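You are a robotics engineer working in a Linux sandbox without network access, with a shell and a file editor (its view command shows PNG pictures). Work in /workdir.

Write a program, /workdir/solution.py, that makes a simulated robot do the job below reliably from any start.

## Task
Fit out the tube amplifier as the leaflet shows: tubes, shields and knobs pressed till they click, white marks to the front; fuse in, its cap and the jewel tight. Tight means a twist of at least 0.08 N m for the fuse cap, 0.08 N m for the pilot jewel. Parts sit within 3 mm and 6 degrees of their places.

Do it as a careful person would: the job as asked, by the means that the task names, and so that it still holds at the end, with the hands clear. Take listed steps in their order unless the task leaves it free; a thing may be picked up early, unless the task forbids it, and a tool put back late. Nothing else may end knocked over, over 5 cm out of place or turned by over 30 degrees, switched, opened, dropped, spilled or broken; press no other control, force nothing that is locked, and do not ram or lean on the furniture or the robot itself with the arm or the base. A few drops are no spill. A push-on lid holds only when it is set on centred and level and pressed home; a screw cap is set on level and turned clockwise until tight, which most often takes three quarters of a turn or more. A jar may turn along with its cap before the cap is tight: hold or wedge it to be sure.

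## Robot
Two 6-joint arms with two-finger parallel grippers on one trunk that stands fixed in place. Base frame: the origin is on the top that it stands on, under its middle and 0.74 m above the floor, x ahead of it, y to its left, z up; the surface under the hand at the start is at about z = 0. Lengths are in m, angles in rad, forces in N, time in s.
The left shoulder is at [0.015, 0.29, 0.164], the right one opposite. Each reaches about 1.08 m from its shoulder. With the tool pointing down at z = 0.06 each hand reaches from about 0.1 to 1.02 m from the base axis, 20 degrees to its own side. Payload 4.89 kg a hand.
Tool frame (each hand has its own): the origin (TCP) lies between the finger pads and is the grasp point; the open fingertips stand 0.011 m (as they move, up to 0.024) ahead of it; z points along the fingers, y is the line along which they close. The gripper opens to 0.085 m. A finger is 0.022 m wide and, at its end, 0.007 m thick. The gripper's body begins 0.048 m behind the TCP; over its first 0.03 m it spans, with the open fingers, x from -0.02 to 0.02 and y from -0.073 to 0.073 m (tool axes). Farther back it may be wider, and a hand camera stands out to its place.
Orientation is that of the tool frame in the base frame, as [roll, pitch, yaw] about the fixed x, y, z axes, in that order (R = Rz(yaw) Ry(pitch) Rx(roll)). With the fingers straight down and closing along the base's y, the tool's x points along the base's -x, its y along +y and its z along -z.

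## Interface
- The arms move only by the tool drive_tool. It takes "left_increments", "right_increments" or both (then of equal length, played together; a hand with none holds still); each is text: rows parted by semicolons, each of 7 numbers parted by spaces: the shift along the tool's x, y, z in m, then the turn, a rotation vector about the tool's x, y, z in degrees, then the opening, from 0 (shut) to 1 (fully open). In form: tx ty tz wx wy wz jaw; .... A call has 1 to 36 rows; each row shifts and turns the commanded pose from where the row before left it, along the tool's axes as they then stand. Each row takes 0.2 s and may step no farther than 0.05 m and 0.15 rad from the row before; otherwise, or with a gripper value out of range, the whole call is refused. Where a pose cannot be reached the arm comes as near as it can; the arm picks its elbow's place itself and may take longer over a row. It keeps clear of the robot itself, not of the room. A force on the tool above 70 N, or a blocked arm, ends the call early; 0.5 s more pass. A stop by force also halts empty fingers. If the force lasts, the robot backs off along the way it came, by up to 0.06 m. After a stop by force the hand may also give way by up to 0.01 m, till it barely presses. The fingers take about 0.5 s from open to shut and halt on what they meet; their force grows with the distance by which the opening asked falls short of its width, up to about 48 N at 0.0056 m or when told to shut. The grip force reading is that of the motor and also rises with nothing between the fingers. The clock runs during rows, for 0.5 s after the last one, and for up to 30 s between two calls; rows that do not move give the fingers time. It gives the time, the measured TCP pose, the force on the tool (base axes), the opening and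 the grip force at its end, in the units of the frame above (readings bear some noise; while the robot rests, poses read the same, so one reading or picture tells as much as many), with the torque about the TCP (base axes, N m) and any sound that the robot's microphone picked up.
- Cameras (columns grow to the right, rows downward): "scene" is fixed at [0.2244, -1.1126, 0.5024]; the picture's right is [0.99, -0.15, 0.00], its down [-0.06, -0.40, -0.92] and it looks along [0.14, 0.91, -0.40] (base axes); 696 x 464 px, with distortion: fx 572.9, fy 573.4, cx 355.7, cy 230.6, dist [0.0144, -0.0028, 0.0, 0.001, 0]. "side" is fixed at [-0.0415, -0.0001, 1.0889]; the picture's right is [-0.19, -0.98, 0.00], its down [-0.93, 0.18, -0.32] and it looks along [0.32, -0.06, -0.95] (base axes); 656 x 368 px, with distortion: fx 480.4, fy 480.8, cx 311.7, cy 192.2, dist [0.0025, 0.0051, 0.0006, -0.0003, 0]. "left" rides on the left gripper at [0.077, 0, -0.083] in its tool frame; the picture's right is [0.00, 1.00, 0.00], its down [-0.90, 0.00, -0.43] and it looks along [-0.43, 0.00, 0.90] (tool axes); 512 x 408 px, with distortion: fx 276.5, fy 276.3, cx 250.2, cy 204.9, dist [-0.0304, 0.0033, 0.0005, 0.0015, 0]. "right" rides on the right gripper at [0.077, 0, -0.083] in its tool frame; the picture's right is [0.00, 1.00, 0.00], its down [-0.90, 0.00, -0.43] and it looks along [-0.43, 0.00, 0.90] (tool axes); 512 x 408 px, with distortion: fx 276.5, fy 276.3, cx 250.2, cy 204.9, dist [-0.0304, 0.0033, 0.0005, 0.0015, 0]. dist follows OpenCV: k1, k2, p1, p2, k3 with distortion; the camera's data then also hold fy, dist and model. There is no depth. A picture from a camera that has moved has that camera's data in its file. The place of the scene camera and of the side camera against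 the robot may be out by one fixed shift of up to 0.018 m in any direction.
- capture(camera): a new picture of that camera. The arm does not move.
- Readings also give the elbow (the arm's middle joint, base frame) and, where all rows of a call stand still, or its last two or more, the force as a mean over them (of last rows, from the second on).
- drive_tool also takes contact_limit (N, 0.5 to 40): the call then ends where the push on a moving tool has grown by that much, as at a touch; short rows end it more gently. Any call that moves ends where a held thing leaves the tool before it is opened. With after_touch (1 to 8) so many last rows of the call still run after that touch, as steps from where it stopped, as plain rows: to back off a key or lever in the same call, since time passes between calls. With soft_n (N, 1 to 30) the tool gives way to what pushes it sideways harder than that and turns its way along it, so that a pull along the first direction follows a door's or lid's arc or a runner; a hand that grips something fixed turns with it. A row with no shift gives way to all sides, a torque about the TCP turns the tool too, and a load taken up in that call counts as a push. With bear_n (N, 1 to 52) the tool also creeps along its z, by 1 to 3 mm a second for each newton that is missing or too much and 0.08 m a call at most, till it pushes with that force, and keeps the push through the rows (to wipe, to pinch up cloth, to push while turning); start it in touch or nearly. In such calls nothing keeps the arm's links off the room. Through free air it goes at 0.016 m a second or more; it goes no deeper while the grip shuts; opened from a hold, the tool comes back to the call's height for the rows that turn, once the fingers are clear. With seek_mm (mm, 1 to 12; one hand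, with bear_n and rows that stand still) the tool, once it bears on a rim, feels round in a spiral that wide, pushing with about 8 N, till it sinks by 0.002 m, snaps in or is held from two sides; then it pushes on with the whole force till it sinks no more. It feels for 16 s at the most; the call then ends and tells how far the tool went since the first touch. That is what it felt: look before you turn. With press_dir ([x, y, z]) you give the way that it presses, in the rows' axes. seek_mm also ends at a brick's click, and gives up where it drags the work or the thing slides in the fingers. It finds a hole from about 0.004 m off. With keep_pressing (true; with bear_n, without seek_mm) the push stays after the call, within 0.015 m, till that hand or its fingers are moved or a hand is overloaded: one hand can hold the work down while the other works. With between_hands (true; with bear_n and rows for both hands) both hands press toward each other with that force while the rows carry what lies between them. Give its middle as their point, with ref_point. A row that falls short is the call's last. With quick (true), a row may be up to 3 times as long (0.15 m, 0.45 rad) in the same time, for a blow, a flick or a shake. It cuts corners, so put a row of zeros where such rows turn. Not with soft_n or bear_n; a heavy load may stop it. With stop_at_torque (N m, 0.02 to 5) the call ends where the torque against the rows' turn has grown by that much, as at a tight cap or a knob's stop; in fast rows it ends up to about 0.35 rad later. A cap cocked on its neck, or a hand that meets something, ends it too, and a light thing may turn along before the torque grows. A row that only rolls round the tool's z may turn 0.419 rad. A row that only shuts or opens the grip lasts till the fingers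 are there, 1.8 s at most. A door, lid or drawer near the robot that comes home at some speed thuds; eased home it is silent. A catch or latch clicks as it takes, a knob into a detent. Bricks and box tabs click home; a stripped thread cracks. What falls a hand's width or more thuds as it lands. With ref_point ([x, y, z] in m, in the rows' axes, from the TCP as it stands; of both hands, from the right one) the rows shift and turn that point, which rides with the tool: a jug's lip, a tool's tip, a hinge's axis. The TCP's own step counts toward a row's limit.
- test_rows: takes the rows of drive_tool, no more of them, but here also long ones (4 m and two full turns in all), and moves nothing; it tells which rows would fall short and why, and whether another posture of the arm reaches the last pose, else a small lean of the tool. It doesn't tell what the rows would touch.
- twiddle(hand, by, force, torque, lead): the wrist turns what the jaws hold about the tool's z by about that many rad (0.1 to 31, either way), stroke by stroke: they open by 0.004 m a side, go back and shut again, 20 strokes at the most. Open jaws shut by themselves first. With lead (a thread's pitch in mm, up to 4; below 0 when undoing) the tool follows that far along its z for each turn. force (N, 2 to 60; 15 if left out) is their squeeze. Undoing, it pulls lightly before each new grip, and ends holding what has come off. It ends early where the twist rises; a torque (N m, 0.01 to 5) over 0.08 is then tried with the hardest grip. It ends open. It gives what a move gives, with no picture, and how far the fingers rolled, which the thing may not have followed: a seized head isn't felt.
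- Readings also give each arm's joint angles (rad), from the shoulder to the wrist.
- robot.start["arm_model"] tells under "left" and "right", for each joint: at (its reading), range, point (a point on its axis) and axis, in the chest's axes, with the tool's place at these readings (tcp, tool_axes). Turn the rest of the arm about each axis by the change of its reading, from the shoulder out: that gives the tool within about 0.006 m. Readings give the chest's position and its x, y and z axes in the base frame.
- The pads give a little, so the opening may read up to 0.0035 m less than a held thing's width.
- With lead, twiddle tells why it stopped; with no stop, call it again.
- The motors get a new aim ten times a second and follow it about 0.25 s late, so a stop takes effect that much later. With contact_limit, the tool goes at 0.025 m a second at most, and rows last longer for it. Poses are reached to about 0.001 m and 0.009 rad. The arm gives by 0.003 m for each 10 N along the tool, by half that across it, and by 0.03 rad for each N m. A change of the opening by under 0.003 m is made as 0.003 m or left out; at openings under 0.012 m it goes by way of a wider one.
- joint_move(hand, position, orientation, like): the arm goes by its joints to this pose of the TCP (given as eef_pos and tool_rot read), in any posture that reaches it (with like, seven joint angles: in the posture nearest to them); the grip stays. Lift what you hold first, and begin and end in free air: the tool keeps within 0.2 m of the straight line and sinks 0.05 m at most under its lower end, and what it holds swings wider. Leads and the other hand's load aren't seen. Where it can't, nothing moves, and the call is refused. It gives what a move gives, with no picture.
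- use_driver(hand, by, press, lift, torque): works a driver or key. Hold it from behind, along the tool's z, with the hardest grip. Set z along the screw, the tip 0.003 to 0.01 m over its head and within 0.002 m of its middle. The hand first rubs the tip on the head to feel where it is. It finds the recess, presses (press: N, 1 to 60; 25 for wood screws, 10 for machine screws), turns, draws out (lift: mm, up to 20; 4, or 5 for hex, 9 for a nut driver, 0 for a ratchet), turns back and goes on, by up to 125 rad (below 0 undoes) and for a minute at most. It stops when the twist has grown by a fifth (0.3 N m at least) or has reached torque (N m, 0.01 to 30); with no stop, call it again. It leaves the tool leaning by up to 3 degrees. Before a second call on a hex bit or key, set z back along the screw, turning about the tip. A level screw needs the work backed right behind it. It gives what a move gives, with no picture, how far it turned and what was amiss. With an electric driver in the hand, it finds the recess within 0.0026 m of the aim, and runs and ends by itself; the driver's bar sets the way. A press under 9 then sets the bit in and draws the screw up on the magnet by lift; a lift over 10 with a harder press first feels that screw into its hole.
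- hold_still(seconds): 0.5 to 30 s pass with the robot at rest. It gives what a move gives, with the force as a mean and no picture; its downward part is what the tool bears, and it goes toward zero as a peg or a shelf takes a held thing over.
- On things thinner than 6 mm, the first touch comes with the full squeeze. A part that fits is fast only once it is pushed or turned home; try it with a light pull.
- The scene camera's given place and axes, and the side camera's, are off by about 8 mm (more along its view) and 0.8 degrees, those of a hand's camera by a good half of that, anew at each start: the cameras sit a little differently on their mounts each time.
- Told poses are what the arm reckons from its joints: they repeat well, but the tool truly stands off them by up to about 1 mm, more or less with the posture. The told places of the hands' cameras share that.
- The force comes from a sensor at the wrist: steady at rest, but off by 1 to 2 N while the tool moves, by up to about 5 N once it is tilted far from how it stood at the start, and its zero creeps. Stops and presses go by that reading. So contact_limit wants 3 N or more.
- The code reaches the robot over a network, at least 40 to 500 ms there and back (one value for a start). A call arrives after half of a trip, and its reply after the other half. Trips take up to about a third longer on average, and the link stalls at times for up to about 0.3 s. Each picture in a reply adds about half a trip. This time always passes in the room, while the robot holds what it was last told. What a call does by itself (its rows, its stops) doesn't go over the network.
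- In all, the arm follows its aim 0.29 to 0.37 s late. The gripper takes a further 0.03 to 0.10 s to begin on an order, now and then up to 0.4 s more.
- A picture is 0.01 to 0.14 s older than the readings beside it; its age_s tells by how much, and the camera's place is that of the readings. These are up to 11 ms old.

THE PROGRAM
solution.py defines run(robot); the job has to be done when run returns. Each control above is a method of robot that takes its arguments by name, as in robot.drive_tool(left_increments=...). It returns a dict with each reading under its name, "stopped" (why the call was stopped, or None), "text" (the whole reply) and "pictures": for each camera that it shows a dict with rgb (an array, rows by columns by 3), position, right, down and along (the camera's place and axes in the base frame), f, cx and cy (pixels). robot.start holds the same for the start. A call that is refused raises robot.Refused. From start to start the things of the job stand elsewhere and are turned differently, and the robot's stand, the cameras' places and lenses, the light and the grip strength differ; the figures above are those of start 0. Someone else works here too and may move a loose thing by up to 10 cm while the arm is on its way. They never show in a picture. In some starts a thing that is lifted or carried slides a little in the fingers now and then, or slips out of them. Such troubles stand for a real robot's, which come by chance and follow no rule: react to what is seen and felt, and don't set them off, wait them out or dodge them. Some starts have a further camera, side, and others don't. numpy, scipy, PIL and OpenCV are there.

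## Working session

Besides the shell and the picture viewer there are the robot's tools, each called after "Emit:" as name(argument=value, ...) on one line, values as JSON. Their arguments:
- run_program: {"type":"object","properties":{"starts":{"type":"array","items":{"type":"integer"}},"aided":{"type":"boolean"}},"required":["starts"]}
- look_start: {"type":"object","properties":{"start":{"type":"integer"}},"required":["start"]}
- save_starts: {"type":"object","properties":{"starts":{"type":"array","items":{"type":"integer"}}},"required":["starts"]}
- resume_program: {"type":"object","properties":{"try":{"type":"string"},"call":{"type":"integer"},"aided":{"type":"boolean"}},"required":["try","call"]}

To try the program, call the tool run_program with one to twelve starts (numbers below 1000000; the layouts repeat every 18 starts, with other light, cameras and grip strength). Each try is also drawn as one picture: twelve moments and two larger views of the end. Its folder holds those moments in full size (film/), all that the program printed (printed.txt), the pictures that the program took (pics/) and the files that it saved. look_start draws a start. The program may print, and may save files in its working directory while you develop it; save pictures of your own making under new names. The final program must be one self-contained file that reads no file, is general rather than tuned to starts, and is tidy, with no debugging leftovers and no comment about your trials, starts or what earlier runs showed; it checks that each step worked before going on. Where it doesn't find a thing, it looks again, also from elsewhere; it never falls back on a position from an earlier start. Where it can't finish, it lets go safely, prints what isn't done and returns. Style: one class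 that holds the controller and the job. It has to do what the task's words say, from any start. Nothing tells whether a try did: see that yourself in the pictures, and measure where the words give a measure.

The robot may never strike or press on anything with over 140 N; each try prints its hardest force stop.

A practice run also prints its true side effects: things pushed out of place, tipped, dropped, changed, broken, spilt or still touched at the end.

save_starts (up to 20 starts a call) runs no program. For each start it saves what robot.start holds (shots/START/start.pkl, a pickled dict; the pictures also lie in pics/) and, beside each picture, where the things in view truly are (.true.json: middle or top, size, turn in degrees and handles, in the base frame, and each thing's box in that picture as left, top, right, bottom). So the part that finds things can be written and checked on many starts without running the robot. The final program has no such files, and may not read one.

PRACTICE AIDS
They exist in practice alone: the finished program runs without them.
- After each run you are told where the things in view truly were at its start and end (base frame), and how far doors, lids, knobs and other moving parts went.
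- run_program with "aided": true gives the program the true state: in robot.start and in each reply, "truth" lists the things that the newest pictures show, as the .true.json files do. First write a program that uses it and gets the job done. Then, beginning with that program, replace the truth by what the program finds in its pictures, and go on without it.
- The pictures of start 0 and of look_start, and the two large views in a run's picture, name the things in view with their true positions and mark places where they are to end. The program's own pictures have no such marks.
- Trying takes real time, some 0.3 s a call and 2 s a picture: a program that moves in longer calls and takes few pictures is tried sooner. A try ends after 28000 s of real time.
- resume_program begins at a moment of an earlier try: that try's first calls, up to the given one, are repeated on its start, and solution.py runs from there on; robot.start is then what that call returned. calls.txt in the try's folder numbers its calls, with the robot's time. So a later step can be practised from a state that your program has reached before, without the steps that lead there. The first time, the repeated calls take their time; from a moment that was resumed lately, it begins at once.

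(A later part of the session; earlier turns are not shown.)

```bash
cd /workdir; cat src/e_parts.py src/f_survey.py
```

```text
    # ---- The loose parts

    def palette(self, view):
        """The colours of the mat, the table and the deck as this camera sees them."""
        x, y = np.meshgrid(np.arange(-0.24, 0.24, 0.008), np.arange(-0.46, 0.46, 0.008))
        ground = cv2.dilate(self.ground(), disc(2))
        palette = self.palettes[view.hand]
        for name, height, share in (("mat", MAT, 50), ("table", 0.0, 50), ("deck", DECK, 70)):
            points = self.on_amp(np.stack([x, y, np.full_like(x, height)], -1).reshape(-1, 3))
            points = points[abs(self.height_at(ground, points) - height) < 0.001]
            points = points[self.in_sight(view, points, ground)]
            if len(points) > 250 or (len(points) and name not in palette):
                palette[name] = np.percentile(sample(view.rgb, self.project(view, points)), share, axis=0)
        return palette

    def shades(self, view):
        """How well each pixel agrees with each shade and, last, with the bare bench: -1 to 1."""
        if view.shades is None:
            palette = self.palette(view)
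            white = palette["deck"] * [0.92, 1.0, 1.18]

            def tint(rgb):
                logs = np.log(rgb / white + 0.04)
                return logs - logs.mean(-1, keepdims=True)

            tints = tint(view.rgb)
            bench = np.zeros_like(view.grey)
            for name, dimmest in (("mat", 0.2), ("table", 0.25)):
                own = tint(palette[name])
                strength = tints @ own / (own @ own)
                likeness = ramp(strength, 0.3, 0.6)
                bench = np.maximum(bench, likeness * ramp(view.grey / palette[name].mean(), dimmest, dimmest + 0.15))
            view.vivid = strength > 1.65
            red = ramp(tints[..., 0] - tints[..., 1], 0.55, 0.85)
            red = cv2.morphologyEx(red.astype(np.float32), cv2.MORPH_CLOSE, disc(2))
            bench = bench * (1 - red)
            grey = (1 - bench) * (1 - red)
            glow = view.grey / white.mean()
            view.bench = bench.astype(np.float32)
            shares = [grey * ramp(glow, 0.65, 0.45), grey * ramp(glow, 0.25, 0.45), red, grey,
                      ramp(glow, 0.55, 0.35), bench - red, 0.5 - red]
            known = view.open * self.unblocked(view)
            view.known = known
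            view.shades = [((2 * share - 1) * known).astype(np.float32) for share in shares]
        return view.shades

    def unblocked(self, view):
        """1 for the pixels that the amplifier does not fill."""
        mask = np.ones(view.grey.shape, np.uint8)
        for x0, x1, y0, y1, top in BLOCKS:
            if top >= DECK:
                corners = self.on_amp(list(product((x0, x1), (y0, y1), (MAT, top))))
                pixels = np.clip(self.project(view, corners), -3000, 3000).astype(np.int32)
                cv2.fillConvexPoly(mask, cv2.convexHull(pixels), 0)
        return cv2.erode(mask, disc(1))

    def sketch(self, view, part):
        """How a part would look: the corner of a patch, and in it each shade's and a border's share."""
        rings = self.shell(np.zeros(3), part.axis, 1.0, 0)[:24]
        eye = (self.eye(view)[0] - part.foot) @ part.axis * 1000
        lying = abs(part.axis[2]) < 0.5
        layers = []
        for low, inner, high, outer, shade in sorted(part.kind.bands, key=lambda band: -abs(band[0] + band[2] - 2 * eye)):
            points = np.concatenate([low * part.axis + inner * rings, high * part.axis + outer * rings])
            shade = LYING_SHADES.get(shade, shade) if lying else shade
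            layers.append((self.project(view, part.foot + points / 1000), shade))
        pixels = np.concatenate([layer[0] for layer in layers])
        corner = np.floor(pixels.min(0)) - 5
        size = np.ceil(pixels.max(0) - corner).astype(int) + 6
        if size.max() > 300:
            return None
        labels = np.full(size[::-1] * 3, 255, np.uint8)
        for outline, shade in layers:
            fine = np.rint(((outline - corner) * 3 + 1) * 16).astype(np.int32)
            cv2.fillConvexPoly(labels, cv2.convexHull(fine), shade, shift=4)
        labels[(labels == 255) & (cv2.erode(labels, disc(12)) < 255)] = BENCH
        shares = {shade: cv2.resize(np.float32(labels == shade), tuple(size), interpolation=cv2.INTER_AREA)
                  for shade in range(MIRROR + 1) if (labels == shade).any()}
        if RED in shares:
            shares[RED] *= 3
        inside = sum(share.sum() for shade, share in shares.items() if shade < BENCH)
        return corner, {shade: share * (0.4 / share.sum() if shade == BENCH else 0.6 / inside)
                        for shade, share in shares.items()}

    def match(self, views, part, reach):
        """The part shifted, by up to this much, to where it fits the pictures best; with a score."""
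        ticks = np.linspace(-reach, reach, 21)
        shifts = np.stack([*np.meshgrid(ticks, ticks), np.zeros((21, 21))], -1)
        middle = part.foot + part.axis * part.kind.length * 0.6
        total, weight = np.zeros((21, 21)), 0.0
        for view in views:
            drawn = self.sketch(view, part)
            if drawn is None:
                continue
            corner, shares = drawn
            moves = self.project(view, middle + shifts) - self.project(view, middle)
            margin = int(np.abs(moves).max()) + 2
            rows, columns = shares[BENCH].shape
            window = np.float32([[1, 0, margin - corner[0]], [0, 1, margin - corner[1]]])
            size = (columns + 2 * margin, rows + 2 * margin)
            shades = self.shades(view)
            known = cv2.warpAffine(view.known, window, size)[margin:-margin, margin:-margin]
            seen = sum((known * share).sum() for shade, share in shares.items() if shade != MIRROR)
            if seen > 0.5:
                scores = sum(cv2.matchTemplate(cv2.warpAffine(shades[shade], window, size), share, cv2.TM_CCORR)
                             for shade, share in shares.items())
                total += sample(scores, moves + margin)
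                weight += seen
        best = np.unravel_index(total.argmax(), total.shape)
        found = Record(**vars(part))
        found.foot = part.foot + shifts[best]
        found.score = total[best] / max(weight, 0.9, 0.5 * len(views))
        return found

    @staticmethod
    def resting(name, middle, axis, floor):
        """A part that rests on this floor with its middle over this point."""
        kind = KINDS[name]
        lift = kind.radius if abs(axis[2]) < 0.5 else kind.length / 2
        foot = np.array([*middle[:2], floor + lift]) - axis * kind.length / 2
        return Record(name=name, kind=kind, foot=foot, axis=axis, mark=None, score=0.0,
                      place=None, racked=False, sure=False, done=False, tried=[], first_x=middle[0])

    @staticmethod
    def middle(part):
        return part.foot + part.axis * part.kind.length / 2

    def refine(self, views, part, reach):
        """Fit a part's place, and its heading if it lies, more and more finely."""
        part = self.match(views, part, reach)
        for turn, reach in ((8, 0.004), (4, 0.002), (2, 0.002)):
            tries = [part]
            if abs(part.axis[2]) < 0.5:
                for sign in (-1, 1):
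                    tries.append(Record(**vars(part)))
                    tries[-1].axis = spin(sign * turn) @ part.axis
                    tries[-1].foot = self.middle(part) - tries[-1].axis * part.kind.length / 2
            part = max((self.match(views, guess, reach) for guess in tries), key=lambda fit: fit.score)
        return part

    def seeds(self, view):
        """Rays through the blobs of a picture that are as thick as a part."""
        self.shades(view)
        blobs = np.uint8((view.bench < 0.5) & (view.known > 0.5))
        blobs = cv2.morphologyEx(blobs, cv2.MORPH_CLOSE, disc(1))
        place, axes = self.eye(view)
        pixel = place[2] / view.focus[0]
        depth = cv2.GaussianBlur(cv2.distanceTransform(blobs, cv2.DIST_L2, 5), (0, 0), 1.0) * pixel
        peaks = (depth == cv2.dilate(depth, disc(0.012 / pixel))) & (depth > 0.005) & (depth < 0.022)
        centres = cv2.connectedComponentsWithStats(cv2.dilate(np.uint8(peaks), disc(2)))[3][1:]
        return np.c_[(centres - view.middle) / view.focus, np.ones(len(centres))] @ axes.T

    def guesses(self, eye, ray, names, floors):
        """Each way in which a part of these kinds might rest where a ray meets the bench."""

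        def meet(height):
            return eye + ray * (height - eye[2]) / ray[2]

        floor = float(self.height_at(floors, meet(0.022)))
        x, y = (meet(0.022) - self.on_amp([0, 0, 0])) @ spin(self.amp[2])[:, :2]
        if floor > MAT + 0.001 or ray[2] > -0.3 or abs(x) > 0.36 or abs(y) > 0.53:
            return []
        guesses = []
        for name in names:
            kind = KINDS[name]
            axes = [UP, -UP] if name == "jewel" else [UP]
            if name != "knob":
                axes += [level(angle) for angle in range(0, 180 if kind.hole else 360, 20)]
            for axis in axes:
                height = kind.length * (1.0 if name == "shield" else 0.6)
                height = kind.radius if abs(axis[2]) < 0.5 else height
                guesses.append(self.resting(name, meet(floor + height), axis, floor))
        return guesses

    def best_fits(self, views, first, guesses):
        """The best of these guesses, sifted in the first picture and fitted to them all."""
        fits = [self.match([first], guess, 0.008 + guess.kind.length / 6) for guess in guesses]
        fits = [fit for fit in sorted(fits, key=lambda fit: -fit.score)[:8] if fit.score > 0.35]
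        fits = sorted((self.match(views, fit, 0.008) for fit in fits), key=lambda fit: -fit.score)
        return [self.refine(views, fit, 0.004) for fit in fits[:3]]

    def detect(self, views, names):
        """What the pictures show on the bench that may be parts of these kinds."""
        floors = self.fixtures()
        tried, found = [], []
        for view in views:
            for ray in self.seeds(view):
                guesses = self.guesses(self.eye(view)[0], ray, names, floors)
                spots = [self.middle(guess) for guess in guesses[:1]]
                if spots and all(np.linalg.norm(spots[0] - spot) > 0.012 for spot in tried):
                    tried += spots
                    found += self.best_fits(views, view, guesses)
        return found

    def detect_racked(self, views, names):
        """What the pictures show in the racks that may be parts of these kinds."""
        found = []
        for name in names:
            for hole in KINDS[name].rack:
                part = self.refine(views, self.resting(name, self.on_amp(hole), UP, hole[2]), 0.003)
                part.racked, part.score = True, part.score + 0.2
                found.append(part)
        return found

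    def centred(self, view, foot):
        """An octal tube's foot, moved sideways to midway between the outlines of its base."""
        across = np.cross(UP, self.eye(view)[0] - foot)
        across /= np.linalg.norm(across)
        radii = np.arange(0.0125, 0.0205, 0.0001)
        heights = np.linspace(0.026, 0.032, 6)[:, None, None] * UP
        edges = []
        for way in (across, -across):
            pixels = self.project(view, foot + heights + radii[:, None] * way)
            green = sample(view.rgb, pixels).mean(0)[:, 1]
            steps = green[10:] - green[:-10]
            weights = np.maximum(steps - 0.7 * steps.max(), 0) + 1e-9
            edges.append(np.average(radii[5:-5], weights=weights))
        return foot + across * (edges[0] - edges[1]) / 2

    def read_mark(self, view, part):
        """The bearing of an upright part's white mark and how well it stands out in a picture."""
        low, inner, high, outer = np.array(part.kind.mark) / 1000
        foot = self.centred(view, part.foot) if inner == outer else part.foot
        angles = np.radians(np.arange(360.0))
        out = np.c_[np.cos(angles), np.sin(angles), np.zeros(360)]
        along = np.linspace(0, 1, 8)[:, None, None]
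        line = foot + (low + along * (high - low)) * UP + (inner + along * (outer - inner)) * out
        across = np.arange(-16, 17) * 0.0002
        pixels = self.project(view, line + across[:, None, None, None] * np.cross(UP, out))
        white = sample(view.rgb.min(2), pixels).mean(1)
        core = (white[8:-14] + white[11:-11] + white[14:-8]) / 3
        flanks = np.maximum(white[1:-21], white[21:-1])
        rays = self.eye(view)[0] - line[4]
        facing = (rays * out).sum(1) / np.linalg.norm(rays, axis=1)
        seen = (sample(view.open, pixels[16]).min(0) > 0.99) & (facing > (0.25 if inner == outer else -1))
        strength = seen * (core - flanks) / (core + flanks + 20) * (1 - 0.1 * (across[11:-11, None] / 0.001) ** 2)
        best = np.unravel_index(strength.argmax(), strength.shape)
        offsets = wrap(np.arange(360.0) - best[1])
        weights = np.maximum(strength - 0.85 * strength[best], 0).sum(0) * (abs(offsets) < 20)
        return best[1] + offsets @ weights / max(weights.sum(), 1e-9), strength[best]

    def read_end(self, view, part):
        """How much the end that faces the camera speaks for a part's axis, and not its reverse."""
        toward = np.sign((self.eye(view)[0] - self.middle(part)) @ part.axis)
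        centre = self.middle(part) + toward * part.axis * part.kind.length / 2
        ring = self.shell(np.zeros(3), part.axis, 1.0, 0)[:24]
        height, radius = np.array(part.kind.hole) / 1000
        inner, outer = (self.project(view, centre + (radius + gap) * ring) for gap in (-0.0014, 0.0014))
        shifts = np.array(list(product(np.arange(-7, 7.1, 0.5), repeat=2)))[:, None]
        inside, outside = (np.log(sample(view.rgb, pixels + shifts) + 8) for pixels in (inner, outer))
        steps = outside - inside
        mean = steps.mean(1, keepdims=True)
        steps = (steps * mean).sum(2) / np.maximum(np.linalg.norm(mean, axis=2), 1e-6)
        hole = np.percentile(steps, 15, axis=1).max()
        if height == 0:
            return toward * (0.15 - hole)
        self.shades(view)
        mirrored = sample(view.bench, self.project(view, centre + 0.010 * ring)).mean()
        return toward * (hole + mirrored - 0.6)

    # ---- Surveys and close looks

    def chart(self, view):
        """Lower the clutter map to the lowest rays that reach the bare bench in a picture."""
        self.shades(view)
        bare = np.uint8((view.bench * view.known > 0.5) & ~view.vivid)
        labels = cv2.connectedComponents(cv2.erode(bare, disc(1)), connectivity=4)[1]
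        board = self.on_amp(list(product(np.linspace(-0.14, 0.14, 8), np.linspace(-0.33, 0.33, 16), [MAT])))
        pixels = self.project(view, board).astype(int)
        columns, rows = pixels[((pixels >= 0) & (pixels < bare.shape[::-1])).all(1)].T
        bare = np.float32(np.isin(labels, labels[rows, columns]) & (labels > 0))
        bare = cv2.erode(bare, disc(0 if self.mounts[view.hand].any() else 4))
        rows, columns = np.mgrid[0.5 : CELLS[0] : 2, 0.5 : CELLS[1] : 2]
        grid = np.stack([rows, columns, 0 * rows], -1) * CELL + [*CORNER, 0]
        lowest = np.full(rows.shape, UNSEEN, np.float32)
        for height in np.arange(0.26, -0.001, -0.01):
            lowest[sample(bare, self.project(view, grid + height * UP)) > 0.5] = max(height, 0)
        self.clutter = np.minimum(self.clutter, lowest.repeat(2, 0).repeat(2, 1))
        self.clutter[self.fixtures() > 0] = 0.0

    @staticmethod
    def hand_for(name):
        return "left" if KINDS[name].rack else "right"

    def sift(self, found, wanted):
        """The surest of the parts found: one for each spot, and no more than are wanted."""
        kept = []
        for part in sorted(found, key=lambda part: -part.score):
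            gaps = [np.linalg.norm((self.middle(part) - self.middle(other))[:2]) for other in kept]
            room = sum(other.name == part.name for other in kept) < wanted.count(part.name)
            if room and part.score > part.kind.likeness and min(gaps, default=1.0) > 0.019:
                kept.append(part)
        return kept

    def survey(self, hand):
        """Look over one hand's side of the bench and list the loose parts there anew."""
        names = [name for name in KINDS if self.hand_for(name) == hand]
        fitted = [part.name for part in self.parts if part.place is not None]
        wanted = [name for name in names for _ in KINDS[name].places[fitted.count(name) :]]
        names = sorted(set(wanted))
        views, found = [], []
        lookouts = LOOKOUTS[hand]
        for batch in (lookouts[: len(lookouts) // 2], lookouts[len(lookouts) // 2 :]):
            for spot, distance, yaw, tilt in batch:
                target = self.on_amp([*spot, MAT])
                view = self.view_from(hand, target, distance, self.amp[2] + yaw, tilt)
                if view is not None:
                    self.chart(view)
                    views.append(view)
            racked = self.detect_racked(views, names)
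            found = self.sift(racked, wanted)
            if len(found) < len(wanted):
                found = self.sift(racked + self.detect(views, names), wanted)
            if len(found) == len(wanted):
                break
        self.parts = found + [part for part in self.parts
                              if part.place is not None or part.name not in names]
        for part in found:
            patch = np.zeros(CELLS, np.float32)
            self.raise_patch(patch, self.body(part), 1.0)
            self.clutter[cv2.dilate(patch, disc(0.014 / CELL)) > 0] = 0.0

    def close_up(self, hand, part, target, directions):
        """A picture of a point on a part from the first of these yaws and tilts that will do."""
        ground = self.ground(part)
        for (yaw, tilt), distance in product(directions, (0.18, 0.22)):
            eye = target - distance * frame(yaw, tilt) @ SIGHT
            if self.unobstructed(eye, target + 0.008 * np.eye(3) * [1, 1, -1], ground).all():
                view = self.view_from(hand, target, distance, yaw, tilt)
                if view is not None:
                    return view
        return None

    @staticmethod
    def around(yaw, spread, tilts):
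        """Yaws and tilts, those nearest to this yaw first."""
        turns = sorted(range(-spread, spread + 1, 20), key=abs)
        return [(yaw + turn, tilt) for turn in turns for tilt in tilts]

    def adopt(self, part, fits):
        """Take over the pose of the best of these fits, if the part is there at all."""
        best = max(fits, key=lambda fit: fit.score, default=None)
        if best is None or best.score < part.kind.likeness - 0.1:
            raise RuntimeError(f"the {part.name} is no longer where it was seen")
        part.foot, part.axis, part.score = best.foot, best.axis, best.score

    def locate(self, view, part):
        """Bring a part's place up to date from a close picture; a rack leaves it little play."""
        if view is None:
            raise RuntimeError(f"the {part.name} cannot be seen")
        if part.racked:
            part.foot = self.match([view], part, 0.0015).foot
        else:
            self.adopt(part, [self.refine([view], part, 0.012)])

    def find_mark(self, hand, part):
        """Go round an upright part until its white mark shows."""
        target = part.foot + part.kind.mark[2] / 1000 * UP
        for yaw in (0, -90, 90, 180):
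            yaw = self.amp[2] - SIDES[hand] * yaw
            view = self.close_up(hand, part, target, self.around(yaw, 40, (0, 20, -20, 40)))
            if view is not None:
                seen = Record(**vars(part))
                self.locate(view, seen)
                part.mark, strength = self.read_mark(view, seen)
                if strength > 0.08:
                    return
        raise RuntimeError(f"the mark of the {part.name} was not found")

    def find_posture(self, hand, part):
        """See from two sides whether a part stands or lies, and which end is its foot."""
        middle = self.middle(part)
        views, yaw = [], self.amp[2] - SIDES[hand] * 30
        for spread in (160, 60):
            views.append(self.close_up(hand, part, middle, self.around(yaw, spread, (0, 15, -15))))
            yaw = self.where(hand).yaw - SIDES[hand] * 90
        views = [view for view in views if view is not None]
        guesses = self.guesses(middle, -UP, [part.name], self.fixtures())
        self.adopt(part, self.best_fits(views, views[0], guesses) if views else [])
        if part.kind.hole is None:
            return
        if abs(part.axis[2]) < 0.5:
            views = []
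            for way in (part.axis, -part.axis):
                end = self.middle(part) + way * part.kind.length / 2
                directions = self.around(bearing(-way), 20, (-20, -5))
                directions += self.around(bearing(way), 20, (65, 55))
                views.append(self.close_up(hand, part, end, directions))
        if sum(self.read_end(view, part) for view in views if view is not None) < 0:
            part.foot, part.axis = part.foot + part.kind.length * part.axis, -part.axis

    def examine(self, hand, part):
        """Find out from close by what the survey leaves open about a part."""
        if part.kind.mark and part.axis[2] > 0.5:
            self.find_mark(hand, part)
        elif not part.racked and (part.score < 0.85 or part.axis[2] < 0.5):
            self.find_posture(hand, part)
        part.sure = True
```

```bash
cd /workdir; cat src/g_plan.py src/h_handle.py src/i_job.py src/z_run.py
```

```text
    # ---- Grips and where they lead

    @staticmethod
    def grasp_of(part, yaw, tilt):
        """The pose in which the pads take a part, clear of what it rests on and will stand on."""
        axes = frame(yaw, tilt)
        kind, axis = part.kind, part.axis
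        along = abs(axes[:, 2] @ axis)
        corner = PAD * (along + np.sqrt(max(1 - along**2, 0.0)))
        height = kind.grips[bool(along < 0.99)] + corner
        centre = part.foot + axis * (height if axis[2] > -0.5 else kind.length - height)
        if axis[2] < 0.5:
            back = axis * (axes[:, 2] @ axis) - axes[:, 2]
            centre += back / max(np.linalg.norm(back), 1e-6) * max(corner + 0.0025 - kind.radius, 0)
        return pose(centre - (fingertip(kind.width) - PAD) * axes[:, 2], yaw, tilt)

    @staticmethod
    def hold_of(part, point, axes):
        """How a part sits in the hand that takes it at this point, with these axes."""
        foot, axis = axes.T @ (part.foot - point) * [1, 0, 1], axes.T @ part.axis * [1, 0, 1]
        turn = None if part.mark is None else part.mark - bearing(axes[:, 1]) + 90
        return Record(part=part, foot=foot, axis=axis / np.linalg.norm(axis), turn=turn,
                      lean=np.degrees(np.arctan2(axis[0], -axis[2])))

    @staticmethod
    def carrying(hold, foot, yaw, tilt):
        """The pose that brings the foot of a held part to this point."""
        return pose(foot - frame(yaw, tilt) @ hold.foot, yaw, tilt)

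    def has_room(self, hand, kind, poses, ground):
        """Whether the hand has room at these poses to open from a part of this kind."""
        cloud = hand_cloud(kind.width + 2 * GAP)
        return all(self.headroom(hand, goal, cloud, ground) > 0.001 for goal in poses)

    def can_go(self, hand, poses):
        return self.in_reach(hand, self.route(hand, poses[0], SPAN), poses[1:])

    @staticmethod
    def approach(grasp):
        """The poses from which the hand looks at a part, goes on and takes it."""
        forward = frame(grasp.yaw, grasp.tilt)[:, 2]
        return [shifted(grasp, -share * STANDOFF * forward) for share in (1.0, 0.6, 0.3, 0.0)]

    def grasps(self, hand, part, ground):
        """The grips for which there is room round a part, the likeliest first, with their holds."""
        if abs(part.axis[2]) < 0.5:
            tilts = (45, -45, -30, 60, -20, 30, -60, 0, 15)
            yaws = [bearing(part.axis), bearing(-part.axis)]
        else:
            tilts = (0, 15, -15, 30, -30, 45, -45) if part.axis[2] > 0 else (45, -45, -30, 60)
            first = self.amp[2] if part.mark is None else part.mark + 180
            yaws = [first + turn for turn in sorted(range(-165, 181, 15), key=abs)]
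        for tilt, yaw in product(tilts, yaws):
            grasp = self.grasp_of(part, yaw, tilt)
            if self.has_room(hand, part.kind, self.approach(grasp)[::-1], ground):
                yield grasp, self.hold_of(part, grasp.point, frame(yaw, tilt))

    def seatings(self, hand, hold, place, ground):
        """The poses in which the hand can put what it holds into a place on the amplifier."""
        kind = hold.part.kind
        if abs(hold.lean) > (50 if kind.rack else 3):
            return
        turns = sorted(range(-165, 181, 15), key=abs) if hold.turn is None else [180 - hold.turn]
        for turn in turns:
            goal = self.carrying(hold, self.on_amp([*place, kind.home]), self.amp[2] + turn, hold.lean)
            sweep = [shifted(goal, 0, swing) for swing in (-10, 0, 10)]
            if self.has_room(hand, kind, sweep, ground):
                yield goal

    def clearings(self, hand, part):
        """Points on the bare mat or table where a part can be set down, the roomiest first."""
        ground = self.obstacles(0.0, part)
        board = self.fixtures() > 0
        flat = np.where(board, abs(ground - MAT) < 0.001, ground < 0.001)
        flat &= cv2.morphologyEx(np.uint8(board), cv2.MORPH_GRADIENT, disc(0.02 / CELL)) == 0
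        room = cv2.distanceTransform(np.uint8(ground < MAT + 0.009), cv2.DIST_L2, 5) * CELL
        points = np.dstack([*np.mgrid[: CELLS[0], : CELLS[1]] * CELL, ground]) + [*CORNER, 0]
        inward = abs((points - self.on_amp([0, 0, 0])) @ spin(self.amp[2]))
        reach = np.linalg.norm((points - self.bases[hand])[..., :2], axis=-1)
        good = flat & (room > 0.035) & (points[..., 0] > OWN_ROOM + 0.06) & (reach > 0.3)
        good &= (inward[..., 0] < 0.26) & (inward[..., 1] < 0.42)
        merit = np.where(good, np.minimum(room, 0.07) - 0.08 * abs(reach - 0.42), -1.0)
        for _ in range(8):
            best = np.unravel_index(merit.argmax(), merit.shape)
            if merit[best] > -1:
                yield points[best]
                merit[np.linalg.norm(points - points[best], axis=-1) < 0.04] = -1.0

    def stagings(self, hand, hold, upright, clearings, ground):
        """The poses that set a held part down, upright or lying, such that a better grip follows."""
        part = hold.part
        tilts = [hold.lean] if upright else [wrap(hold.lean + 90), wrap(hold.lean - 90)]
        tilts = [tilt for tilt in tilts if abs(tilt) < 72]
        for spot, tilt, turn in product(clearings, tilts, sorted(range(-150, 181, 30), key=abs)):
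            yaw = self.amp[2] + turn
            rest = self.resting(part.name, spot, frame(yaw, tilt) @ hold.axis, spot[2])
            goal = self.carrying(hold, rest.foot, yaw, tilt)
            if self.has_room(hand, part.kind, [goal], ground):
                leans = (abs(later.lean) for _, later in self.grasps(hand, rest, ground))
                if any(lean < (3 if upright else 62) for lean in leans):
                    yield goal

    def destination(self, hand, hold, place, aim, clearings, ground):
        """The first pose in reach that takes a held part "home", or sets it "upright" or "lying"."""
        if aim == "home":
            goals = self.seatings(hand, hold, place, ground)
        else:
            goals = self.stagings(hand, hold, aim == "upright", clearings, ground)
        return next((goal for goal in islice(goals, 12) if self.can_go(hand, [goal])), None)

    def plan(self, hand, part, place):
        """A grip on a part, and what to do in it: go home if possible, else make a better grip."""
        clearings = list(self.clearings(hand, part))
        aims = ["home", "lying"] if part.kind.rack else ["home", "upright", "lying"]
        grounds = [self.obstacles(margin, part) for margin in (0.008, 0.004, 0.002)]
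        refused = set()
        for aim, ground in product(aims[: 1 if part.racked or part.place else 3], grounds):
            for grasp, hold in self.grasps(hand, part, ground):
                key = round(grasp.yaw), grasp.tilt
                if key in refused or (aim == "home" and not any(self.seatings(hand, hold, place, grounds[1]))):
                    continue
                if aim != "home" and not any(self.stagings(hand, hold, aim == "upright", clearings, grounds[1])):
                    continue
                if not self.can_go(hand, self.approach(grasp) + [shifted(grasp, 0.05 * UP)]):
                    refused.add(key)
                elif self.destination(hand, hold, place, aim, clearings, grounds[1]) is not None:
                    return grasp, aim
        raise RuntimeError(f"there is no way to take the {part.name}")

    # ---- Taking, setting down and putting in

    def holding(self, hand, kind):
        return abs(self.opening(hand) - kind.width) < 0.003

    def clicked(self):
        return self.sounds.rfind("snap") > self.sounds.rfind("pop")

    def take(self, hand, part, grasp):
        """Go to a part and shut the fingers on it."""
        poses = self.approach(grasp)
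        jaw = part.kind.width + 2 * GAP
        self.go(hand, poses[0], jaw)
        self.move(hand, poses[1:2])
        self.feel(hand, grasp)
        if np.linalg.norm(self.measured(hand)[0] - grasp.point) < 0.004:
            self.pause(hand, jaw=0.0)
            if self.holding(hand, part.kind):
                self.held[hand] = self.hold_of(part, *self.measured(hand))
                self.held[hand].taken = grasp
                return
            self.pause(hand, jaw=jaw)
        self.move(hand, poses[:1], step=0.01)
        raise RuntimeError(f"the fingers missed the {part.name}")

    def unclasp(self, hand, kind):
        """Open the fingers; with the load gone, the hand stands where it was last told."""
        self.pause(hand, 2, jaw=kind.width + 2 * GAP)
        self.aims[hand] = self.measured(hand)[0], self.aims[hand][1]

    def release(self, hand, place=None):
        """Open the fingers and lift them off the part."""
        hold = self.held[hand]
        part = hold.part
        if place is not None:
            part.foot, part.axis = self.on_amp([*place, part.kind.home]), UP
        if hold.turn is not None:
            part.mark = self.where(hand).yaw + hold.turn
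        part.place = place
        self.unclasp(hand, part.kind)
        self.held[hand] = None
        self.rise(hand, 0.04, step=0.015)

    def check_turn(self, hand, view):
        """See where the mark of a held part stands, since the part may turn in the fingers."""
        hold = self.held[hand]
        point, axes = self.measured(hand)
        aloft = Record(kind=hold.part.kind, foot=point + axes @ hold.foot)
        mark, strength = self.read_mark(view, aloft)
        slid = wrap(mark - bearing(axes[:, 1]) + 90 - hold.turn)
        if strength > 0.12 and abs(slid) < 45:
            hold.turn += slid

    def pick(self, hand, part, grasp):
        """Look at a part once more, take it and lift it; return False if it is fast."""
        if part.place is None:
            directions = [(grasp.yaw, np.clip(grasp.tilt, -15, 30))]
            directions += self.around(grasp.yaw, 160, (10, 30, -15))
            top = self.middle(part) + abs(part.axis[2]) * part.kind.length / 4 * UP
            view = self.close_up(hand, part, top, directions)
            self.locate(view, part)
            if part.mark is not None:
                mark, strength = self.read_mark(view, part)
                part.mark = mark if strength > 0.14 else part.mark
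            turn = wrap(2 * (bearing(part.axis) - grasp.yaw)) / 2 if abs(part.axis[2]) < 0.5 else 0
            grasp = self.grasp_of(part, grasp.yaw + turn, grasp.tilt)
            if not self.has_room(hand, part.kind, self.approach(grasp), self.obstacles(0.0, part)):
                raise RuntimeError(f"there is no room round the {part.name}")
        self.take(hand, part, grasp)
        if part.place is not None and self.feel(hand, shifted(grasp, 0.01 * UP)):
            self.move(hand, [grasp])
            return False
        self.rise(hand, 0.03, step=0.01)
        return True

    def set_down(self, hand, goal):
        """Lower a held part until it touches the bench, and let go of it."""
        hold = self.held[hand]
        part = hold.part
        self.go(hand, shifted(goal, 0.025 * UP))
        if not self.feel(hand, shifted(goal, -0.006 * UP)):
            raise RuntimeError(f"the {part.name} met nothing to rest on")
        axes = frame(goal.yaw, goal.tilt)
        part.foot, part.axis = goal.point + axes @ hold.foot, axes @ hold.axis
        part.sure, part.score = False, 0.0
        self.release(hand)

    def rim(self, foot):
        """How far over this point a part's foot first meets its hole or its post."""
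        return max(self.height_at(self.ground(), foot) - foot[2], 0.0)

    def sink(self, hand, goal, entry):
        """Lower a held part into a hole whose rim is this much higher; return whether it is in."""
        hold = self.held[hand]
        down = [float(share) for share in -frame(goal.yaw, goal.tilt)[2]]
        near = min(0.0035, 0.6 * entry)

        def short():
            return self.measured(hand)[0][2] - goal.point[2]

        for turn in (0, 16, -16) if hold.turn is not None and hold.part.kind.rack else (0, 0, 0):
            self.move(hand, [shifted(goal, (entry + 0.016) * UP, turn)])
            self.feel(hand, shifted(goal, -0.003 * UP, turn))
            first = short()
            if first < near:
                return True
            stopped = self.pause(hand, bear_n=8, seek_mm=4, press_dir=down) or ""
            if short() < near or "held" in stopped and (short() < 0.0075 or first - short() > 0.004):
                return True
            self.rise(hand, 0.012, step=0.012)
        return False

    def insert(self, hand, place, goal):
        """Carry a held part to its place on the amplifier and lower it in."""
        hold = self.held[hand]
        part, kind = hold.part, hold.part.kind
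        entry = self.rim(self.on_amp([*place, kind.home]))
        self.go(hand, shifted(goal, (entry + 0.06) * UP))
        view = self.look(hand)
        if hold.turn is not None and kind.rack:
            self.check_turn(hand, view)
        self.track_amp(hand, view)
        yaw = goal.yaw if hold.turn is None else self.amp[2] + 180 - hold.turn
        goal = self.carrying(hold, self.on_amp([*place, kind.home]), yaw, hold.lean)
        if np.linalg.norm((self.where(hand).point - goal.point)[:2]) > 0.008:
            self.go(hand, shifted(goal, (entry + 0.06) * UP))
        if not self.holding(hand, kind):
            raise RuntimeError(f"the {part.name} slipped out of the fingers")
        self.sounds = ""
        if not self.sink(hand, goal, entry):
            raise RuntimeError(f"the {part.name} would not go in")

    def put_back(self, hand):
        """Return a held part to where it was taken."""
        hold = self.held[hand]
        part = hold.part
        if part.racked or part.place is not None:
            goal = hold.taken
            entry = self.rim(part.foot)
            self.go(hand, shifted(goal, (entry + 0.03) * UP))
            if not self.sink(hand, goal, entry):
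                self.feel(hand, goal)
            self.release(hand, part.place)
        else:
            self.set_down(hand, hold.taken)

    # ---- Making fast

    def upright_grasp(self, hand, part, turn):
        """A straight grip on a part on the amplifier, with room for this turn."""
        ground = self.obstacles(0.004, part)
        for yaw in sorted(range(-165, 181, 15), key=abs):
            grasp = self.grasp_of(part, self.amp[2] + yaw - turn / 2, 0)
            sweep = [shifted(grasp, 0, share * turn) for share in (0, 0.5, 1)]
            if self.has_room(hand, part.kind, sweep, ground) and self.can_go(hand, sweep):
                return grasp
        raise RuntimeError(f"there is no room for the hand at the {part.name}")

    def align(self, hand, part):
        """Turn a part in its place until its white mark is seen to face the front."""
        for _ in range(5):
            target = part.foot + part.kind.mark[2] / 1000 * UP
            tilts = (-10, 5) if part.kind.rack else (15, 0)
            view = self.close_up(hand, part, target, self.around(self.amp[2], 40, tilts))
            if view is None:
                break
            self.track_amp(hand, view)
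            part.mark, strength = self.read_mark(view, part)
            turn = wrap(self.amp[2] + 180 - part.mark)
            if strength < 0.1:
                break
            if abs(turn) < (4.5 if self.clicked() else 1.6):
                return
            turn = np.clip(turn, -60, 60)
            self.take(hand, part, self.upright_grasp(hand, part, turn))
            goal = shifted(self.where(hand), 0, turn)
            if self.clicked():
                self.rise(hand, 0.024, step=0.004)
                if not self.sink(hand, goal, self.rim(part.foot)):
                    raise RuntimeError(f"the {part.name} would not go back in")
            else:
                self.play(hand, self.rows(hand, [goal], turn=3.0), stop_at_torque=0.3)
            self.release(hand, part.place)
        raise RuntimeError(f"the mark of the {part.name} could not be brought to the front")

    def press(self, hand, part):
        """Press on a part with shut fingers, harder and harder, until it clicks."""
        yaw = self.upright_grasp(hand, part, 0).yaw
        goal = pose(part.foot + (part.kind.length + fingertip(0)) * UP, yaw)
        self.go(hand, shifted(goal, 0.015 * UP), jaw=0.0)
        self.feel(hand, shifted(goal, -0.003 * UP))
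        for force in (15, 25, 33, 41, 50):
            if not self.clicked():
                self.pause(hand, 6, bear_n=force)
        self.move(hand, [shifted(goal, 0.03 * UP)])

    def snap(self, hand, part):
        """Press a part home with its mark to the front; return whether it clicked."""
        for _ in range(3):
            if part.kind.mark:
                self.align(hand, part)
            if self.clicked():
                break
            self.press(hand, part)
            if not self.clicked():
                break
        return self.clicked()

    def twist(self, hand):
        """The torque against a clockwise turn."""
        return self.readings[hand + "_wrist_torque"][2]

    def swing(self, hand, part):
        """The poses between which the hand has room to turn a part in its place."""
        middle = self.grasp_of(part, self.where(hand).yaw, 0)
        ground = self.obstacles(0.002)
        ends = []
        for way in (1, -1):
            swings = [shifted(middle, 0, way * angle) for angle in range(10, 45, 5)]
            free = takewhile(lambda end: self.has_room(hand, part.kind, [end], ground), swings)
            ends.append([swings[0], *free][-1])
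        return ends

    def tighten(self, hand, last, zero):
        """Turn on by small steps, as far as a pose; return whether the part is tight by then."""
        twists = []
        while wrap(self.where(hand).yaw - last.yaw) > 2 and len(twists) < 9:
            rows = self.rows(hand, [shifted(self.where(hand), 0, -3)], turn=1.5)
            self.play(hand, rows + [([0.0] * 6, rows[-1][1])])
            twists.append(self.twist(hand) - zero)
            if min(twists[-2:]) > SEATED:
                return True
        return len(twists) > 5 and min(twists[-4:]) > TIGHT

    def screw(self, hand, place):
        """Screw a held part on, stroke by stroke, and let go; return whether it is tight."""
        part = self.held[hand].part
        kind = part.kind
        part.foot, part.axis, part.place = self.on_amp([*place, kind.home]), UP, place
        first, last = self.swing(hand, part)
        snug, tight, zero = False, False, self.twist(hand)
        for _ in range(int(1500 / (first.yaw - last.yaw))):
            if snug:
                snug, tight = False, self.tighten(hand, last, zero)
            else:
                rows = self.rows(hand, [pose(self.where(hand).point, last.yaw)], turn=6.0)
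                stopped = self.play(hand, rows, bear_n=4, stop_at_torque=0.2)
                snug = bool(stopped) or self.twist(hand) - zero > SNUG
            if tight:
                break
            self.unclasp(hand, kind)
            self.move(hand, [first])
            zero = self.twist(hand)
            self.pause(hand, 1, jaw=0.0)
            if not self.holding(hand, kind):
                break
        self.release(hand, place)
        return tight

    # ---- The job

    def fit(self, hand, part, place):
        """Bring a part to a place, by way of better grips if need be, and make it fast there."""
        for _ in range(5):
            if not part.sure:
                self.examine(hand, part)
            grasp, aim = self.plan(hand, part, place)
            if not self.pick(hand, part, grasp):
                if part.name in SCREWED:
                    return self.screw(hand, part.place)
                self.release(hand, part.place)
                return True
            clearings = list(self.clearings(hand, part))
            for margin in (0.004, 0.002):
                goal = self.destination(hand, self.held[hand], place, aim, clearings, self.obstacles(margin))
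                if goal is not None:
                    break
            else:
                raise RuntimeError(f"there is nowhere to take the {part.name}")
            if aim != "home":
                self.set_down(hand, goal)
                continue
            self.insert(hand, place, goal)
            if part.name in SCREWED:
                return self.screw(hand, place)
            self.release(hand, place)
            return part.name == "fuse" or self.snap(hand, part)
        raise RuntimeError(f"the {part.name} could not be stood up")

    def open_places(self, name):
        filled = [part.place for part in self.parts if part.name == name and part.done]
        return [place for place in KINDS[name].places if place not in filled]

    def choose(self, hand, name, skip):
        """The next part of a kind, and the place in which to try it."""
        parts = [part for part in self.parts if part.name == name and not part.done]
        if not parts:
            raise RuntimeError(f"no {name} was found")
        parts.sort(key=lambda part: part.first_x)
        pairs = sorted(zip(parts, self.open_places(name)), key=lambda pair: pair[0].axis[2] < 0.5)
        pairs = [pair for pair in pairs if pair[0].place is not None] or pairs
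        part, place = pairs[skip % len(pairs)]
        if name != "shield":
            return part, part.place or place
        return part, min([place] + self.open_places(name), key=part.tried.count)

    def let_go(self, hand):
        """Put back what the hand still holds, and get it clear."""
        hold = self.held[hand]
        if hold is not None and self.holding(hand, hold.part.kind):
            self.put_back(hand)
        self.held[hand] = None
        self.rise(hand, 0.04, step=0.015)

    def fit_all(self, name):
        """Fill each place of a kind, looking over the bench anew after any mishap."""
        hand = self.hand_for(name)
        self.use(hand)
        if self.amp is None:
            self.find_amp(hand)
        if not self.mounts[hand].any():
            self.calibrate(hand)
            self.survey(hand)
        mishaps = 0
        for _ in range(12):
            if not self.open_places(name):
                return
            try:
                part, place = self.choose(hand, name, mishaps)
                part.done = self.fit(hand, part, place)
                part.tried = part.tried + [place]
            except (RuntimeError, self.robot.Refused) as trouble:
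                mishaps += 1
                if mishaps > 5:
                    raise
                print(f"Looking again, since {trouble}.")
                self.let_go(hand)
                self.survey(hand)
        raise RuntimeError(f"a {name} would not hold in its place")

    def work(self):
        """Fit the parts in the leaflet's order, and take the hands away."""
        try:
            for name in KINDS:
                self.fit_all(name)
            print("The amplifier is fitted out.")
        except (RuntimeError, self.robot.Refused) as trouble:
            missing = [f"{len(self.open_places(name))} x {name}" for name in KINDS if self.open_places(name)]
            print(f"Gave up, since {trouble}. Not fitted: {', '.join(missing)}.")
        for hand in SIDES:
            try:
                self.let_go(hand)
                self.park(hand)
            except (RuntimeError, self.robot.Refused) as trouble:
                print(f"The {hand} hand is not clear, since {trouble}.")


def run(robot):
    Fitter(robot).work()
```

```bash
cd /workdir; cat dev/mk.sh dev/x3.py dev/x4.py dev/harness.py dev/rs.py dev/sm.sh dev/lg.sh dev/off.py dev/t10.py dev/t1.py; ls runs | tail -30; nproc
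```

```text
#!/bin/sh
# mk.sh [experiment ...]: build solution.py
cd /workdir
cat src/[a-y]_*.py > dev/core.py
if [ -n "$1" ]; then cat dev/core.py dev/harness.py > solution.py; for x in "$@"; do cat dev/$x.py >> solution.py; done; else cat dev/core.py src/z_run.py > solution.py; fi
python -m py_compile solution.py
def desc(p): return '%s foot%s ax%s mark %s sc %.2f'%(p.name,(p.foot*1000).round(1),p.axis.round(2),None if p.mark is None else round(float(wrap(p.mark)),1),p.score)
def ps(g): return None if g is None else '%s y%.0f t%.0f'%((g.point*1000).round(1),wrap(g.yaw),g.tilt)
np.set_printoptions(suppress=True,linewidth=200)
class Job(Dev):
    TAGS=('survey','find_mark','find_posture','pick','insert','align','calibrate')
    def L(s,*a): log('%6.1f #%d'%(s.t(),s.robot.n),*a)
    def tr(s,p):
        T=[t for t in s.readings.get('truth') or [] if t['name']==NAMES[p.name]]
        if not T: return ''
        m=s.middle(p); t=min(T,key=lambda t:np.linalg.norm(m-t['centre']))
        return '| truth d%s mark %.0f T%d'%(((m-t['centre'])*1000).round(1),wrap(t['yaw']-90),t['tilt'])
    def survey(s,h):
        s.tag='survey'; super().survey(h); s.L('survey',h,'amp',s.amp.round(4))
        for p in s.parts:
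            if p.place is None and s.hand_for(p.name)==h: log('      ',desc(p))
    def calibrate(s,h): s.tag='cal'; k=s.keep; s.keep=False; super().calibrate(h); s.keep=k
    def examine(s,h,p):
        s.tag='exam'
        try: super().examine(h,p)
        finally: s.L(' examined',desc(p),s.tr(p))
    def read_end(s,v,p): e=super().read_end(v,p); s.L('   end v%d %.2f cos %.2f'%(v.n,e,(s.eye(v)[0]-p.foot)@p.axis/np.linalg.norm(s.eye(v)[0]-p.foot))); return e
    def read_mark(s,v,p): m=super().read_mark(v,p); s.L('   mark v%d %s %.1f/%.2f'%(v.n,s.tag,wrap(m[0]),m[1]),s.tr(p) if hasattr(p,'name') else ''); return m
    def plan(s,h,p,place):
        c=time.process_time(); n=s.robot.n; g,aim=super().plan(h,p,place); s.L(' plan',p.name,place,ps(g),aim,'cpu %.1f calls %d'%(time.process_time()-c,s.robot.n-n)); return g,aim
    def adopt(s,p,fits):
        super().adopt(p,fits)
        if s.tag=='pick': s.L('   seen',desc(p),s.tr(p))
    def pick(s,h,p,g):
        s.tag='pick'; r=super().pick(h,p,g); s.L(' picked',r,'open',s.opening(h),'foot',(s.held[h].foot*1000).round(1)); return r
    def set_down(s,h,g): s.L(' set down',ps(g)); super().set_down(h,g)
    def insert(s,h,place,g): s.tag='insert'; s.L(' insert',ps(g)); super().insert(h,place,g)
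    def track_amp(s,h,v):
        a=s.amp.copy(); n=s.n; super().track_amp(h,v); d=s.amp-a
        if s.n>n or np.hypot(*d[:2])>.001: s.L('   amp moved',(d[:2]*1000).round(1),d[2].round(2),'extra views',s.n-n)
    def align(s,h,p): s.tag='align'; super().align(h,p)
    def feel(s,h,g):
        r=super().feel(h,g)
        if r or s.held[h]: s.L('   feel',r,((s.measured(h)[0]-g.point)*1000).round(1),'F',s.force(h))
        return r
    def play(s,h,rows,**o):
        r=super().play(h,rows,**o)
        s.strokes=getattr(s,'strokes',0)+1 if o.get('bear_n')==4 else getattr(s,'strokes',0)*('contact_limit' not in o)
        if o.get('bear_n')==4 and not r and s.strokes>1 and abs(s.twist(h))<.06 and np.abs(s.force(h)).max()<12: return r
        if 'bear_n' in o or 'stop_at_torque' in o or (r and 'contact_limit' not in o):
            s.L('   ',{k:v for k,v in o.items() if k!='press_dir'},(s.measured(h)[0]*1000).round(1),'y%.1f'%wrap(s.where(h).yaw),'F',s.force(h),'Tz',s.twist(h),(r or '')[-70:],'CLICK' if s.clicked() else '')
        return r
    def tighten(s,h,l,z): y=s.where(h).yaw; r=super().tighten(h,l,z); s.L('   tighten',r,'strokes',s.strokes,'zero',z,'Tz',s.twist(h),'turn %.1f'%wrap(y-s.where(h).yaw)); return r
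    def note(s,reply):
        for l in reply['text'].splitlines():
            if 'heard' in l and 'snap' not in l: s.L('   !!',l)
        return super().note(reply)
    def fit(s,h,p,place):
        s.L('FIT',desc(p),place)
        pickle.dump({k:v for k,v in vars(s).items() if k not in('robot','readings')},open('state%04d.pkl'%s.robot.n,'wb'))
        try: r=super().fit(h,p,place)
        except Exception as e: s.L('TROUBLE',repr(e),traceback.format_exc().splitlines()[-7:-1:2]); raise
        s.L('DONE' if r else 'NOT FAST',p.name); return r
class Counted:
    def __init__(s,r): s.r=r; s.n=0; s.start=r.start; s.Refused=r.Refused
    def __getattr__(s,k):
        def f(**a): s.n+=1; return getattr(s.r,k)(**a)
        return f
def verdict(s):
    T={}
    for cam in ('side','scene'):
        try: T.update({(t['name'],*t['centre']):t for t in s.robot.capture(camera=cam).get('truth') or []})
        except Exception: pass
    ch=[t for t in T.values() if 'chassis' in t['name']]
    if not ch: return
    a=np.array(ch[0]['centre'])*[1,1,0]; out=[]; Z={'rectifier':.105,'power tube':.113,'preamp tube':.096,'shield':.102,'fuse':.09,'fuse cap':.098,'jewel':.08,'knob':.079}
    for n,k in KINDS.items():
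        for pl in k.places:
            ts=[t for t in T.values() if t['name']==NAMES[n]]; goal=a+spin(ch[0]['yaw']+90)@[*pl,Z[n]]
            t=min(ts,key=lambda t:np.linalg.norm(goal-t['centre']),default=None)
            if t is None or np.linalg.norm(goal-t['centre'])>.02: out.append('' if n in('preamp tube','fuse') and t is None else n[:4]+':?'); continue
            d=(t['centre']-goal)*1000; e=wrap(t['yaw']-ch[0]['yaw']) if k.mark else 0
            if np.abs(d).max()>1.6 or abs(d[2])>.6 or abs(e)>2.5 or t['tilt']>1: out.append('%s:%s/%d/T%d'%(n[:4],d.round(0),e,t['tilt']))
    s.L('VERDICT amp',ch[0]['centre'],ch[0]['yaw'],' '.join(filter(None,out)))
def run(robot):
    s=Job(Counted(robot))
    try: s.work()
    except Exception: log(traceback.format_exc()); raise
    s.L('END cpu',round(time.process_time())); verdict(s)
# run only some kinds
ONLY=('fuse','fuse cap','jewel','knob')
_fit_all=Job.fit_all
Job.fit_all=lambda s,name: _fit_all(s,name) if name in ONLY else None

import builtins, pickle, time, traceback
def log(*a):
    with open('log.txt','a') as f: builtins.print(*a,file=f)
NAMES={'rectifier':'rectifier tube','power tube':'power tube','preamp tube':'preamp tube','shield':'tube shield','fuse':'glass fuse','fuse cap':'fuse cap','jewel':'pilot jewel','knob':'amplifier knob'}
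class Dev(Fitter):
    n=0; tag='v'; keep=True
    def view_of(s,hand,picture):
        v=super().view_of(hand,picture); s.n+=1; v.n=s.n
        if s.keep:
            pic=dict(picture); rgb=pic.pop('rgb'); name='v%03d_%s'%(s.n,s.tag); cv2.imwrite(name+'.png',rgb[...,::-1])
            h=s.held[hand]
            pickle.dump(dict(pic=pic,hand=hand,read={k:x for k,x in s.readings.items() if k not in('pictures','arm_model')},mounts=dict(s.mounts),amp=s.amp,
                hold=None if h is None else dict(name=h.part.name,foot=h.foot,axis=h.axis),
                parts=[{k:x for k,x in vars(p).items() if k!='kind'} for p in s.parts]),open(name+'.pkl','wb'))
        return v
    def t(s): return round(s.readings['time_s'],1)
"""rs.py run call: append the saved state to solution.py, for resume_program"""
import sys,base64,zlib
d=zlib.compress(open('/workdir/runs/%s/state%04d.pkl'%(sys.argv[1],int(sys.argv[2])),'rb').read())
open('/workdir/solution.py','a').write('''
def run(robot):
    import base64,zlib
    r=Counted(robot); r.n=%s
    s=Job.__new__(Job); vars(s).update(pickle.loads(zlib.decompress(base64.b64decode(%r)))); s.robot=r; s.readings=dict(robot.start)
    for p in s.parts: p.kind=KINDS[p.name]
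    for h in SIDES: s.readings.update(r.r.hold_still(seconds=0.5)) if h+'_opening' not in s.readings else None
    try: s.work()
    except Exception: log(traceback.format_exc()); raise
    s.L('END cpu',round(time.process_time())); verdict(s)
'''%(sys.argv[2],base64.b64encode(d).decode()))
#!/bin/sh
# sm.sh NNN: the notable lines of a run's logs
for d in /workdir/runs/$1*; do echo "== $d"; grep -E "TROUBLE|!!|NOT FAST|tighten False|set down|END|VERDICT|Error|STOP|extra views [2-9]" $d/log.txt | cut -c1-${2:-130} | head -${3:-14}; done
#!/bin/sh
# lg.sh RUN fromcall tocall
awk -v a=$2 -v b=$3 '{ if ($2 ~ /^#/) n=substr($2,2)+0; if (n>=a && n<=b) print }' /workdir/runs/$1/log.txt | sed "s/'stop_at_torque'/sat/; s/ e grew.*/ STOP/; s/or is held from.*/HELD/; s/  */ /g" | cut -c1-${4:-160}
"""offline access to saved views"""
import sys,glob,pickle,numpy as np,cv2,os
sys.path.insert(0,'/workdir/dev')
from core import *
import core
START=pickle.load(open('/workdir/shots/0/start.pkl','rb'))
NAMES={'rectifier':'rectifier tube','power tube':'power tube','preamp tube':'preamp tube','shield':'tube shield','fuse':'glass fuse','fuse cap':'fuse cap','jewel':'pilot jewel','knob':'amplifier knob'}
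def fitter(cls=Fitter): return cls(Record(start=START))
def load(s,f,state=False):
    d=pickle.load(open(f[:-4]+'.pkl','rb')); pic=dict(d['pic']); pic['rgb']=cv2.imread(f[:-4]+'.png')[...,::-1]
    s.readings.update(d['read'])
    if state:
        s.mounts=d['mounts']; s.amp=d['amp']; s.parts=[Record(kind=KINDS[p['name']],**p) for p in d['parts']]
    h=d['hold']; s.held={k:None for k in SIDES}
    if h: s.held[d['hand']]=Record(part=Record(name=h['name'],kind=KINDS[h['name']]),foot=h['foot'],axis=h['axis'])
    v=s.view_of(d['hand'],pic); v.truth=d['read'].get('truth'); v.raw=pic['rgb']; v.d=d; v.file=f
    return v
from crops import *
s=fitter(); vars(s).update(pickle.load(open('../runs/027_start21/state0198.pkl','rb')))
j=[p for p in s.parts if p.name=='jewel'][0]; g=s.grasp_of(j,0,0); hold=s.hold_of(j,g.point,frame(0,0))
for r in (.009,.005):
    POSTS[-1]=(PILOT,r,.083); n=[]
    for dx in np.arange(0,.002,.0004):
        s.amp=s.amp+[.0004,.0003,0]; n.append(len(list(s.seatings('right',hold,PILOT,s.obstacles(.004)))))
    print(r,n)
"""t1.py pattern...: right-hand survey detection on saved views"""
from crops import *
import time
from multiprocessing import Pool
INV={v:k for k,v in NAMES.items()}
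R=['shield','knob','fuse cap','jewel']
def d(p): return '%s%s%.2f'%(p.name[0],'^v-'[0 if p.axis[2]>.5 else 1 if p.axis[2]<-.5 else 2],p.score)
def first_survey(s,run):
    vs=[]; last=None
    for f in sorted(glob.glob(run+'/v*survey.png')):
        n=int(os.path.basename(f)[1:4])
        if pickle.load(open(f[:-4]+'.pkl','rb'))['hand']!='right': continue
        if last is not None and n!=last+1: break
        vs.append(load(s,f,True)); last=n
        if len(vs)==8: break
    return vs
def one(run):
    s=fitter(); vs=first_survey(s,run); s.parts=[p for p in s.parts if getattr(p,'place',None)]
    if not vs: return ''
    T={}
    for v in vs:
        for t in v.truth or []:
            if INV.get(t['name']) in R: T={k:x for k,x in T.items() if np.hypot(k[0]-t['centre'][0],k[1]-t['centre'][1])>.018}; T[tuple(t['centre'][:2])]=t
    F=s.detect(vs,R); used=set(); out=[]
    for t in sorted(T.values(),key=lambda t:t['name']):
        near=sorted([(i,p) for i,p in enumerate(F) if np.linalg.norm(s.middle(p)[:2]-t['centre'][:2])<.025],key=lambda x:-x[1].score); used|={i for i,p in near}
        if not near: out.append('MISS '+t['name']); continue
        p=near[0][1]; ok=p.name==INV[t['name']] and abs(np.degrees(np.arccos(p.axis[2]))-t['tilt'])<(30 if p.name=='jewel' else 30) 
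        alt=[q for i,q in near if q.name!=p.name or abs(q.axis[2]-p.axis[2])>.5]
        err=np.linalg.norm(s.middle(p)[:2]-t['centre'][:2])*1000
        out.append(('' if ok else 'WRONG[%s T%d]'%(INV[t['name']],t['tilt']))+d(p)+('/%.1f'%err if err>2.5 else '')+('('+d(alt[0])+')' if alt and alt[0].score>p.score-.15 else ''))
    other=sorted([p for i,p in enumerate(F) if i not in used],key=lambda p:-p.score)
    return '%s n%d %s | %s'%(run[8:].replace('_start',':'),len(vs),' '.join(out),' '.join(d(p) for p in other[:2]))
if __name__=='__main__':
    runs=[r for a in sys.argv[1:] for r in sorted(glob.glob('../runs/'+a))]
    for line in Pool(2).imap(one,runs): print(line)
020_start15
021_start0
021_start15
022_start36
022_start37
022_start39
022_start42
022_start44
022_start45
022_start46
022_start48
022_start49
022_start51
023_start0
023_start7
024_start0
024_start7
025_start5
025_start7
026_start7
027_start21
027_start7
028_start60
028_start62
028_start63
028_start64
028_start65
028_start66
028_start67
028_start69
2
```

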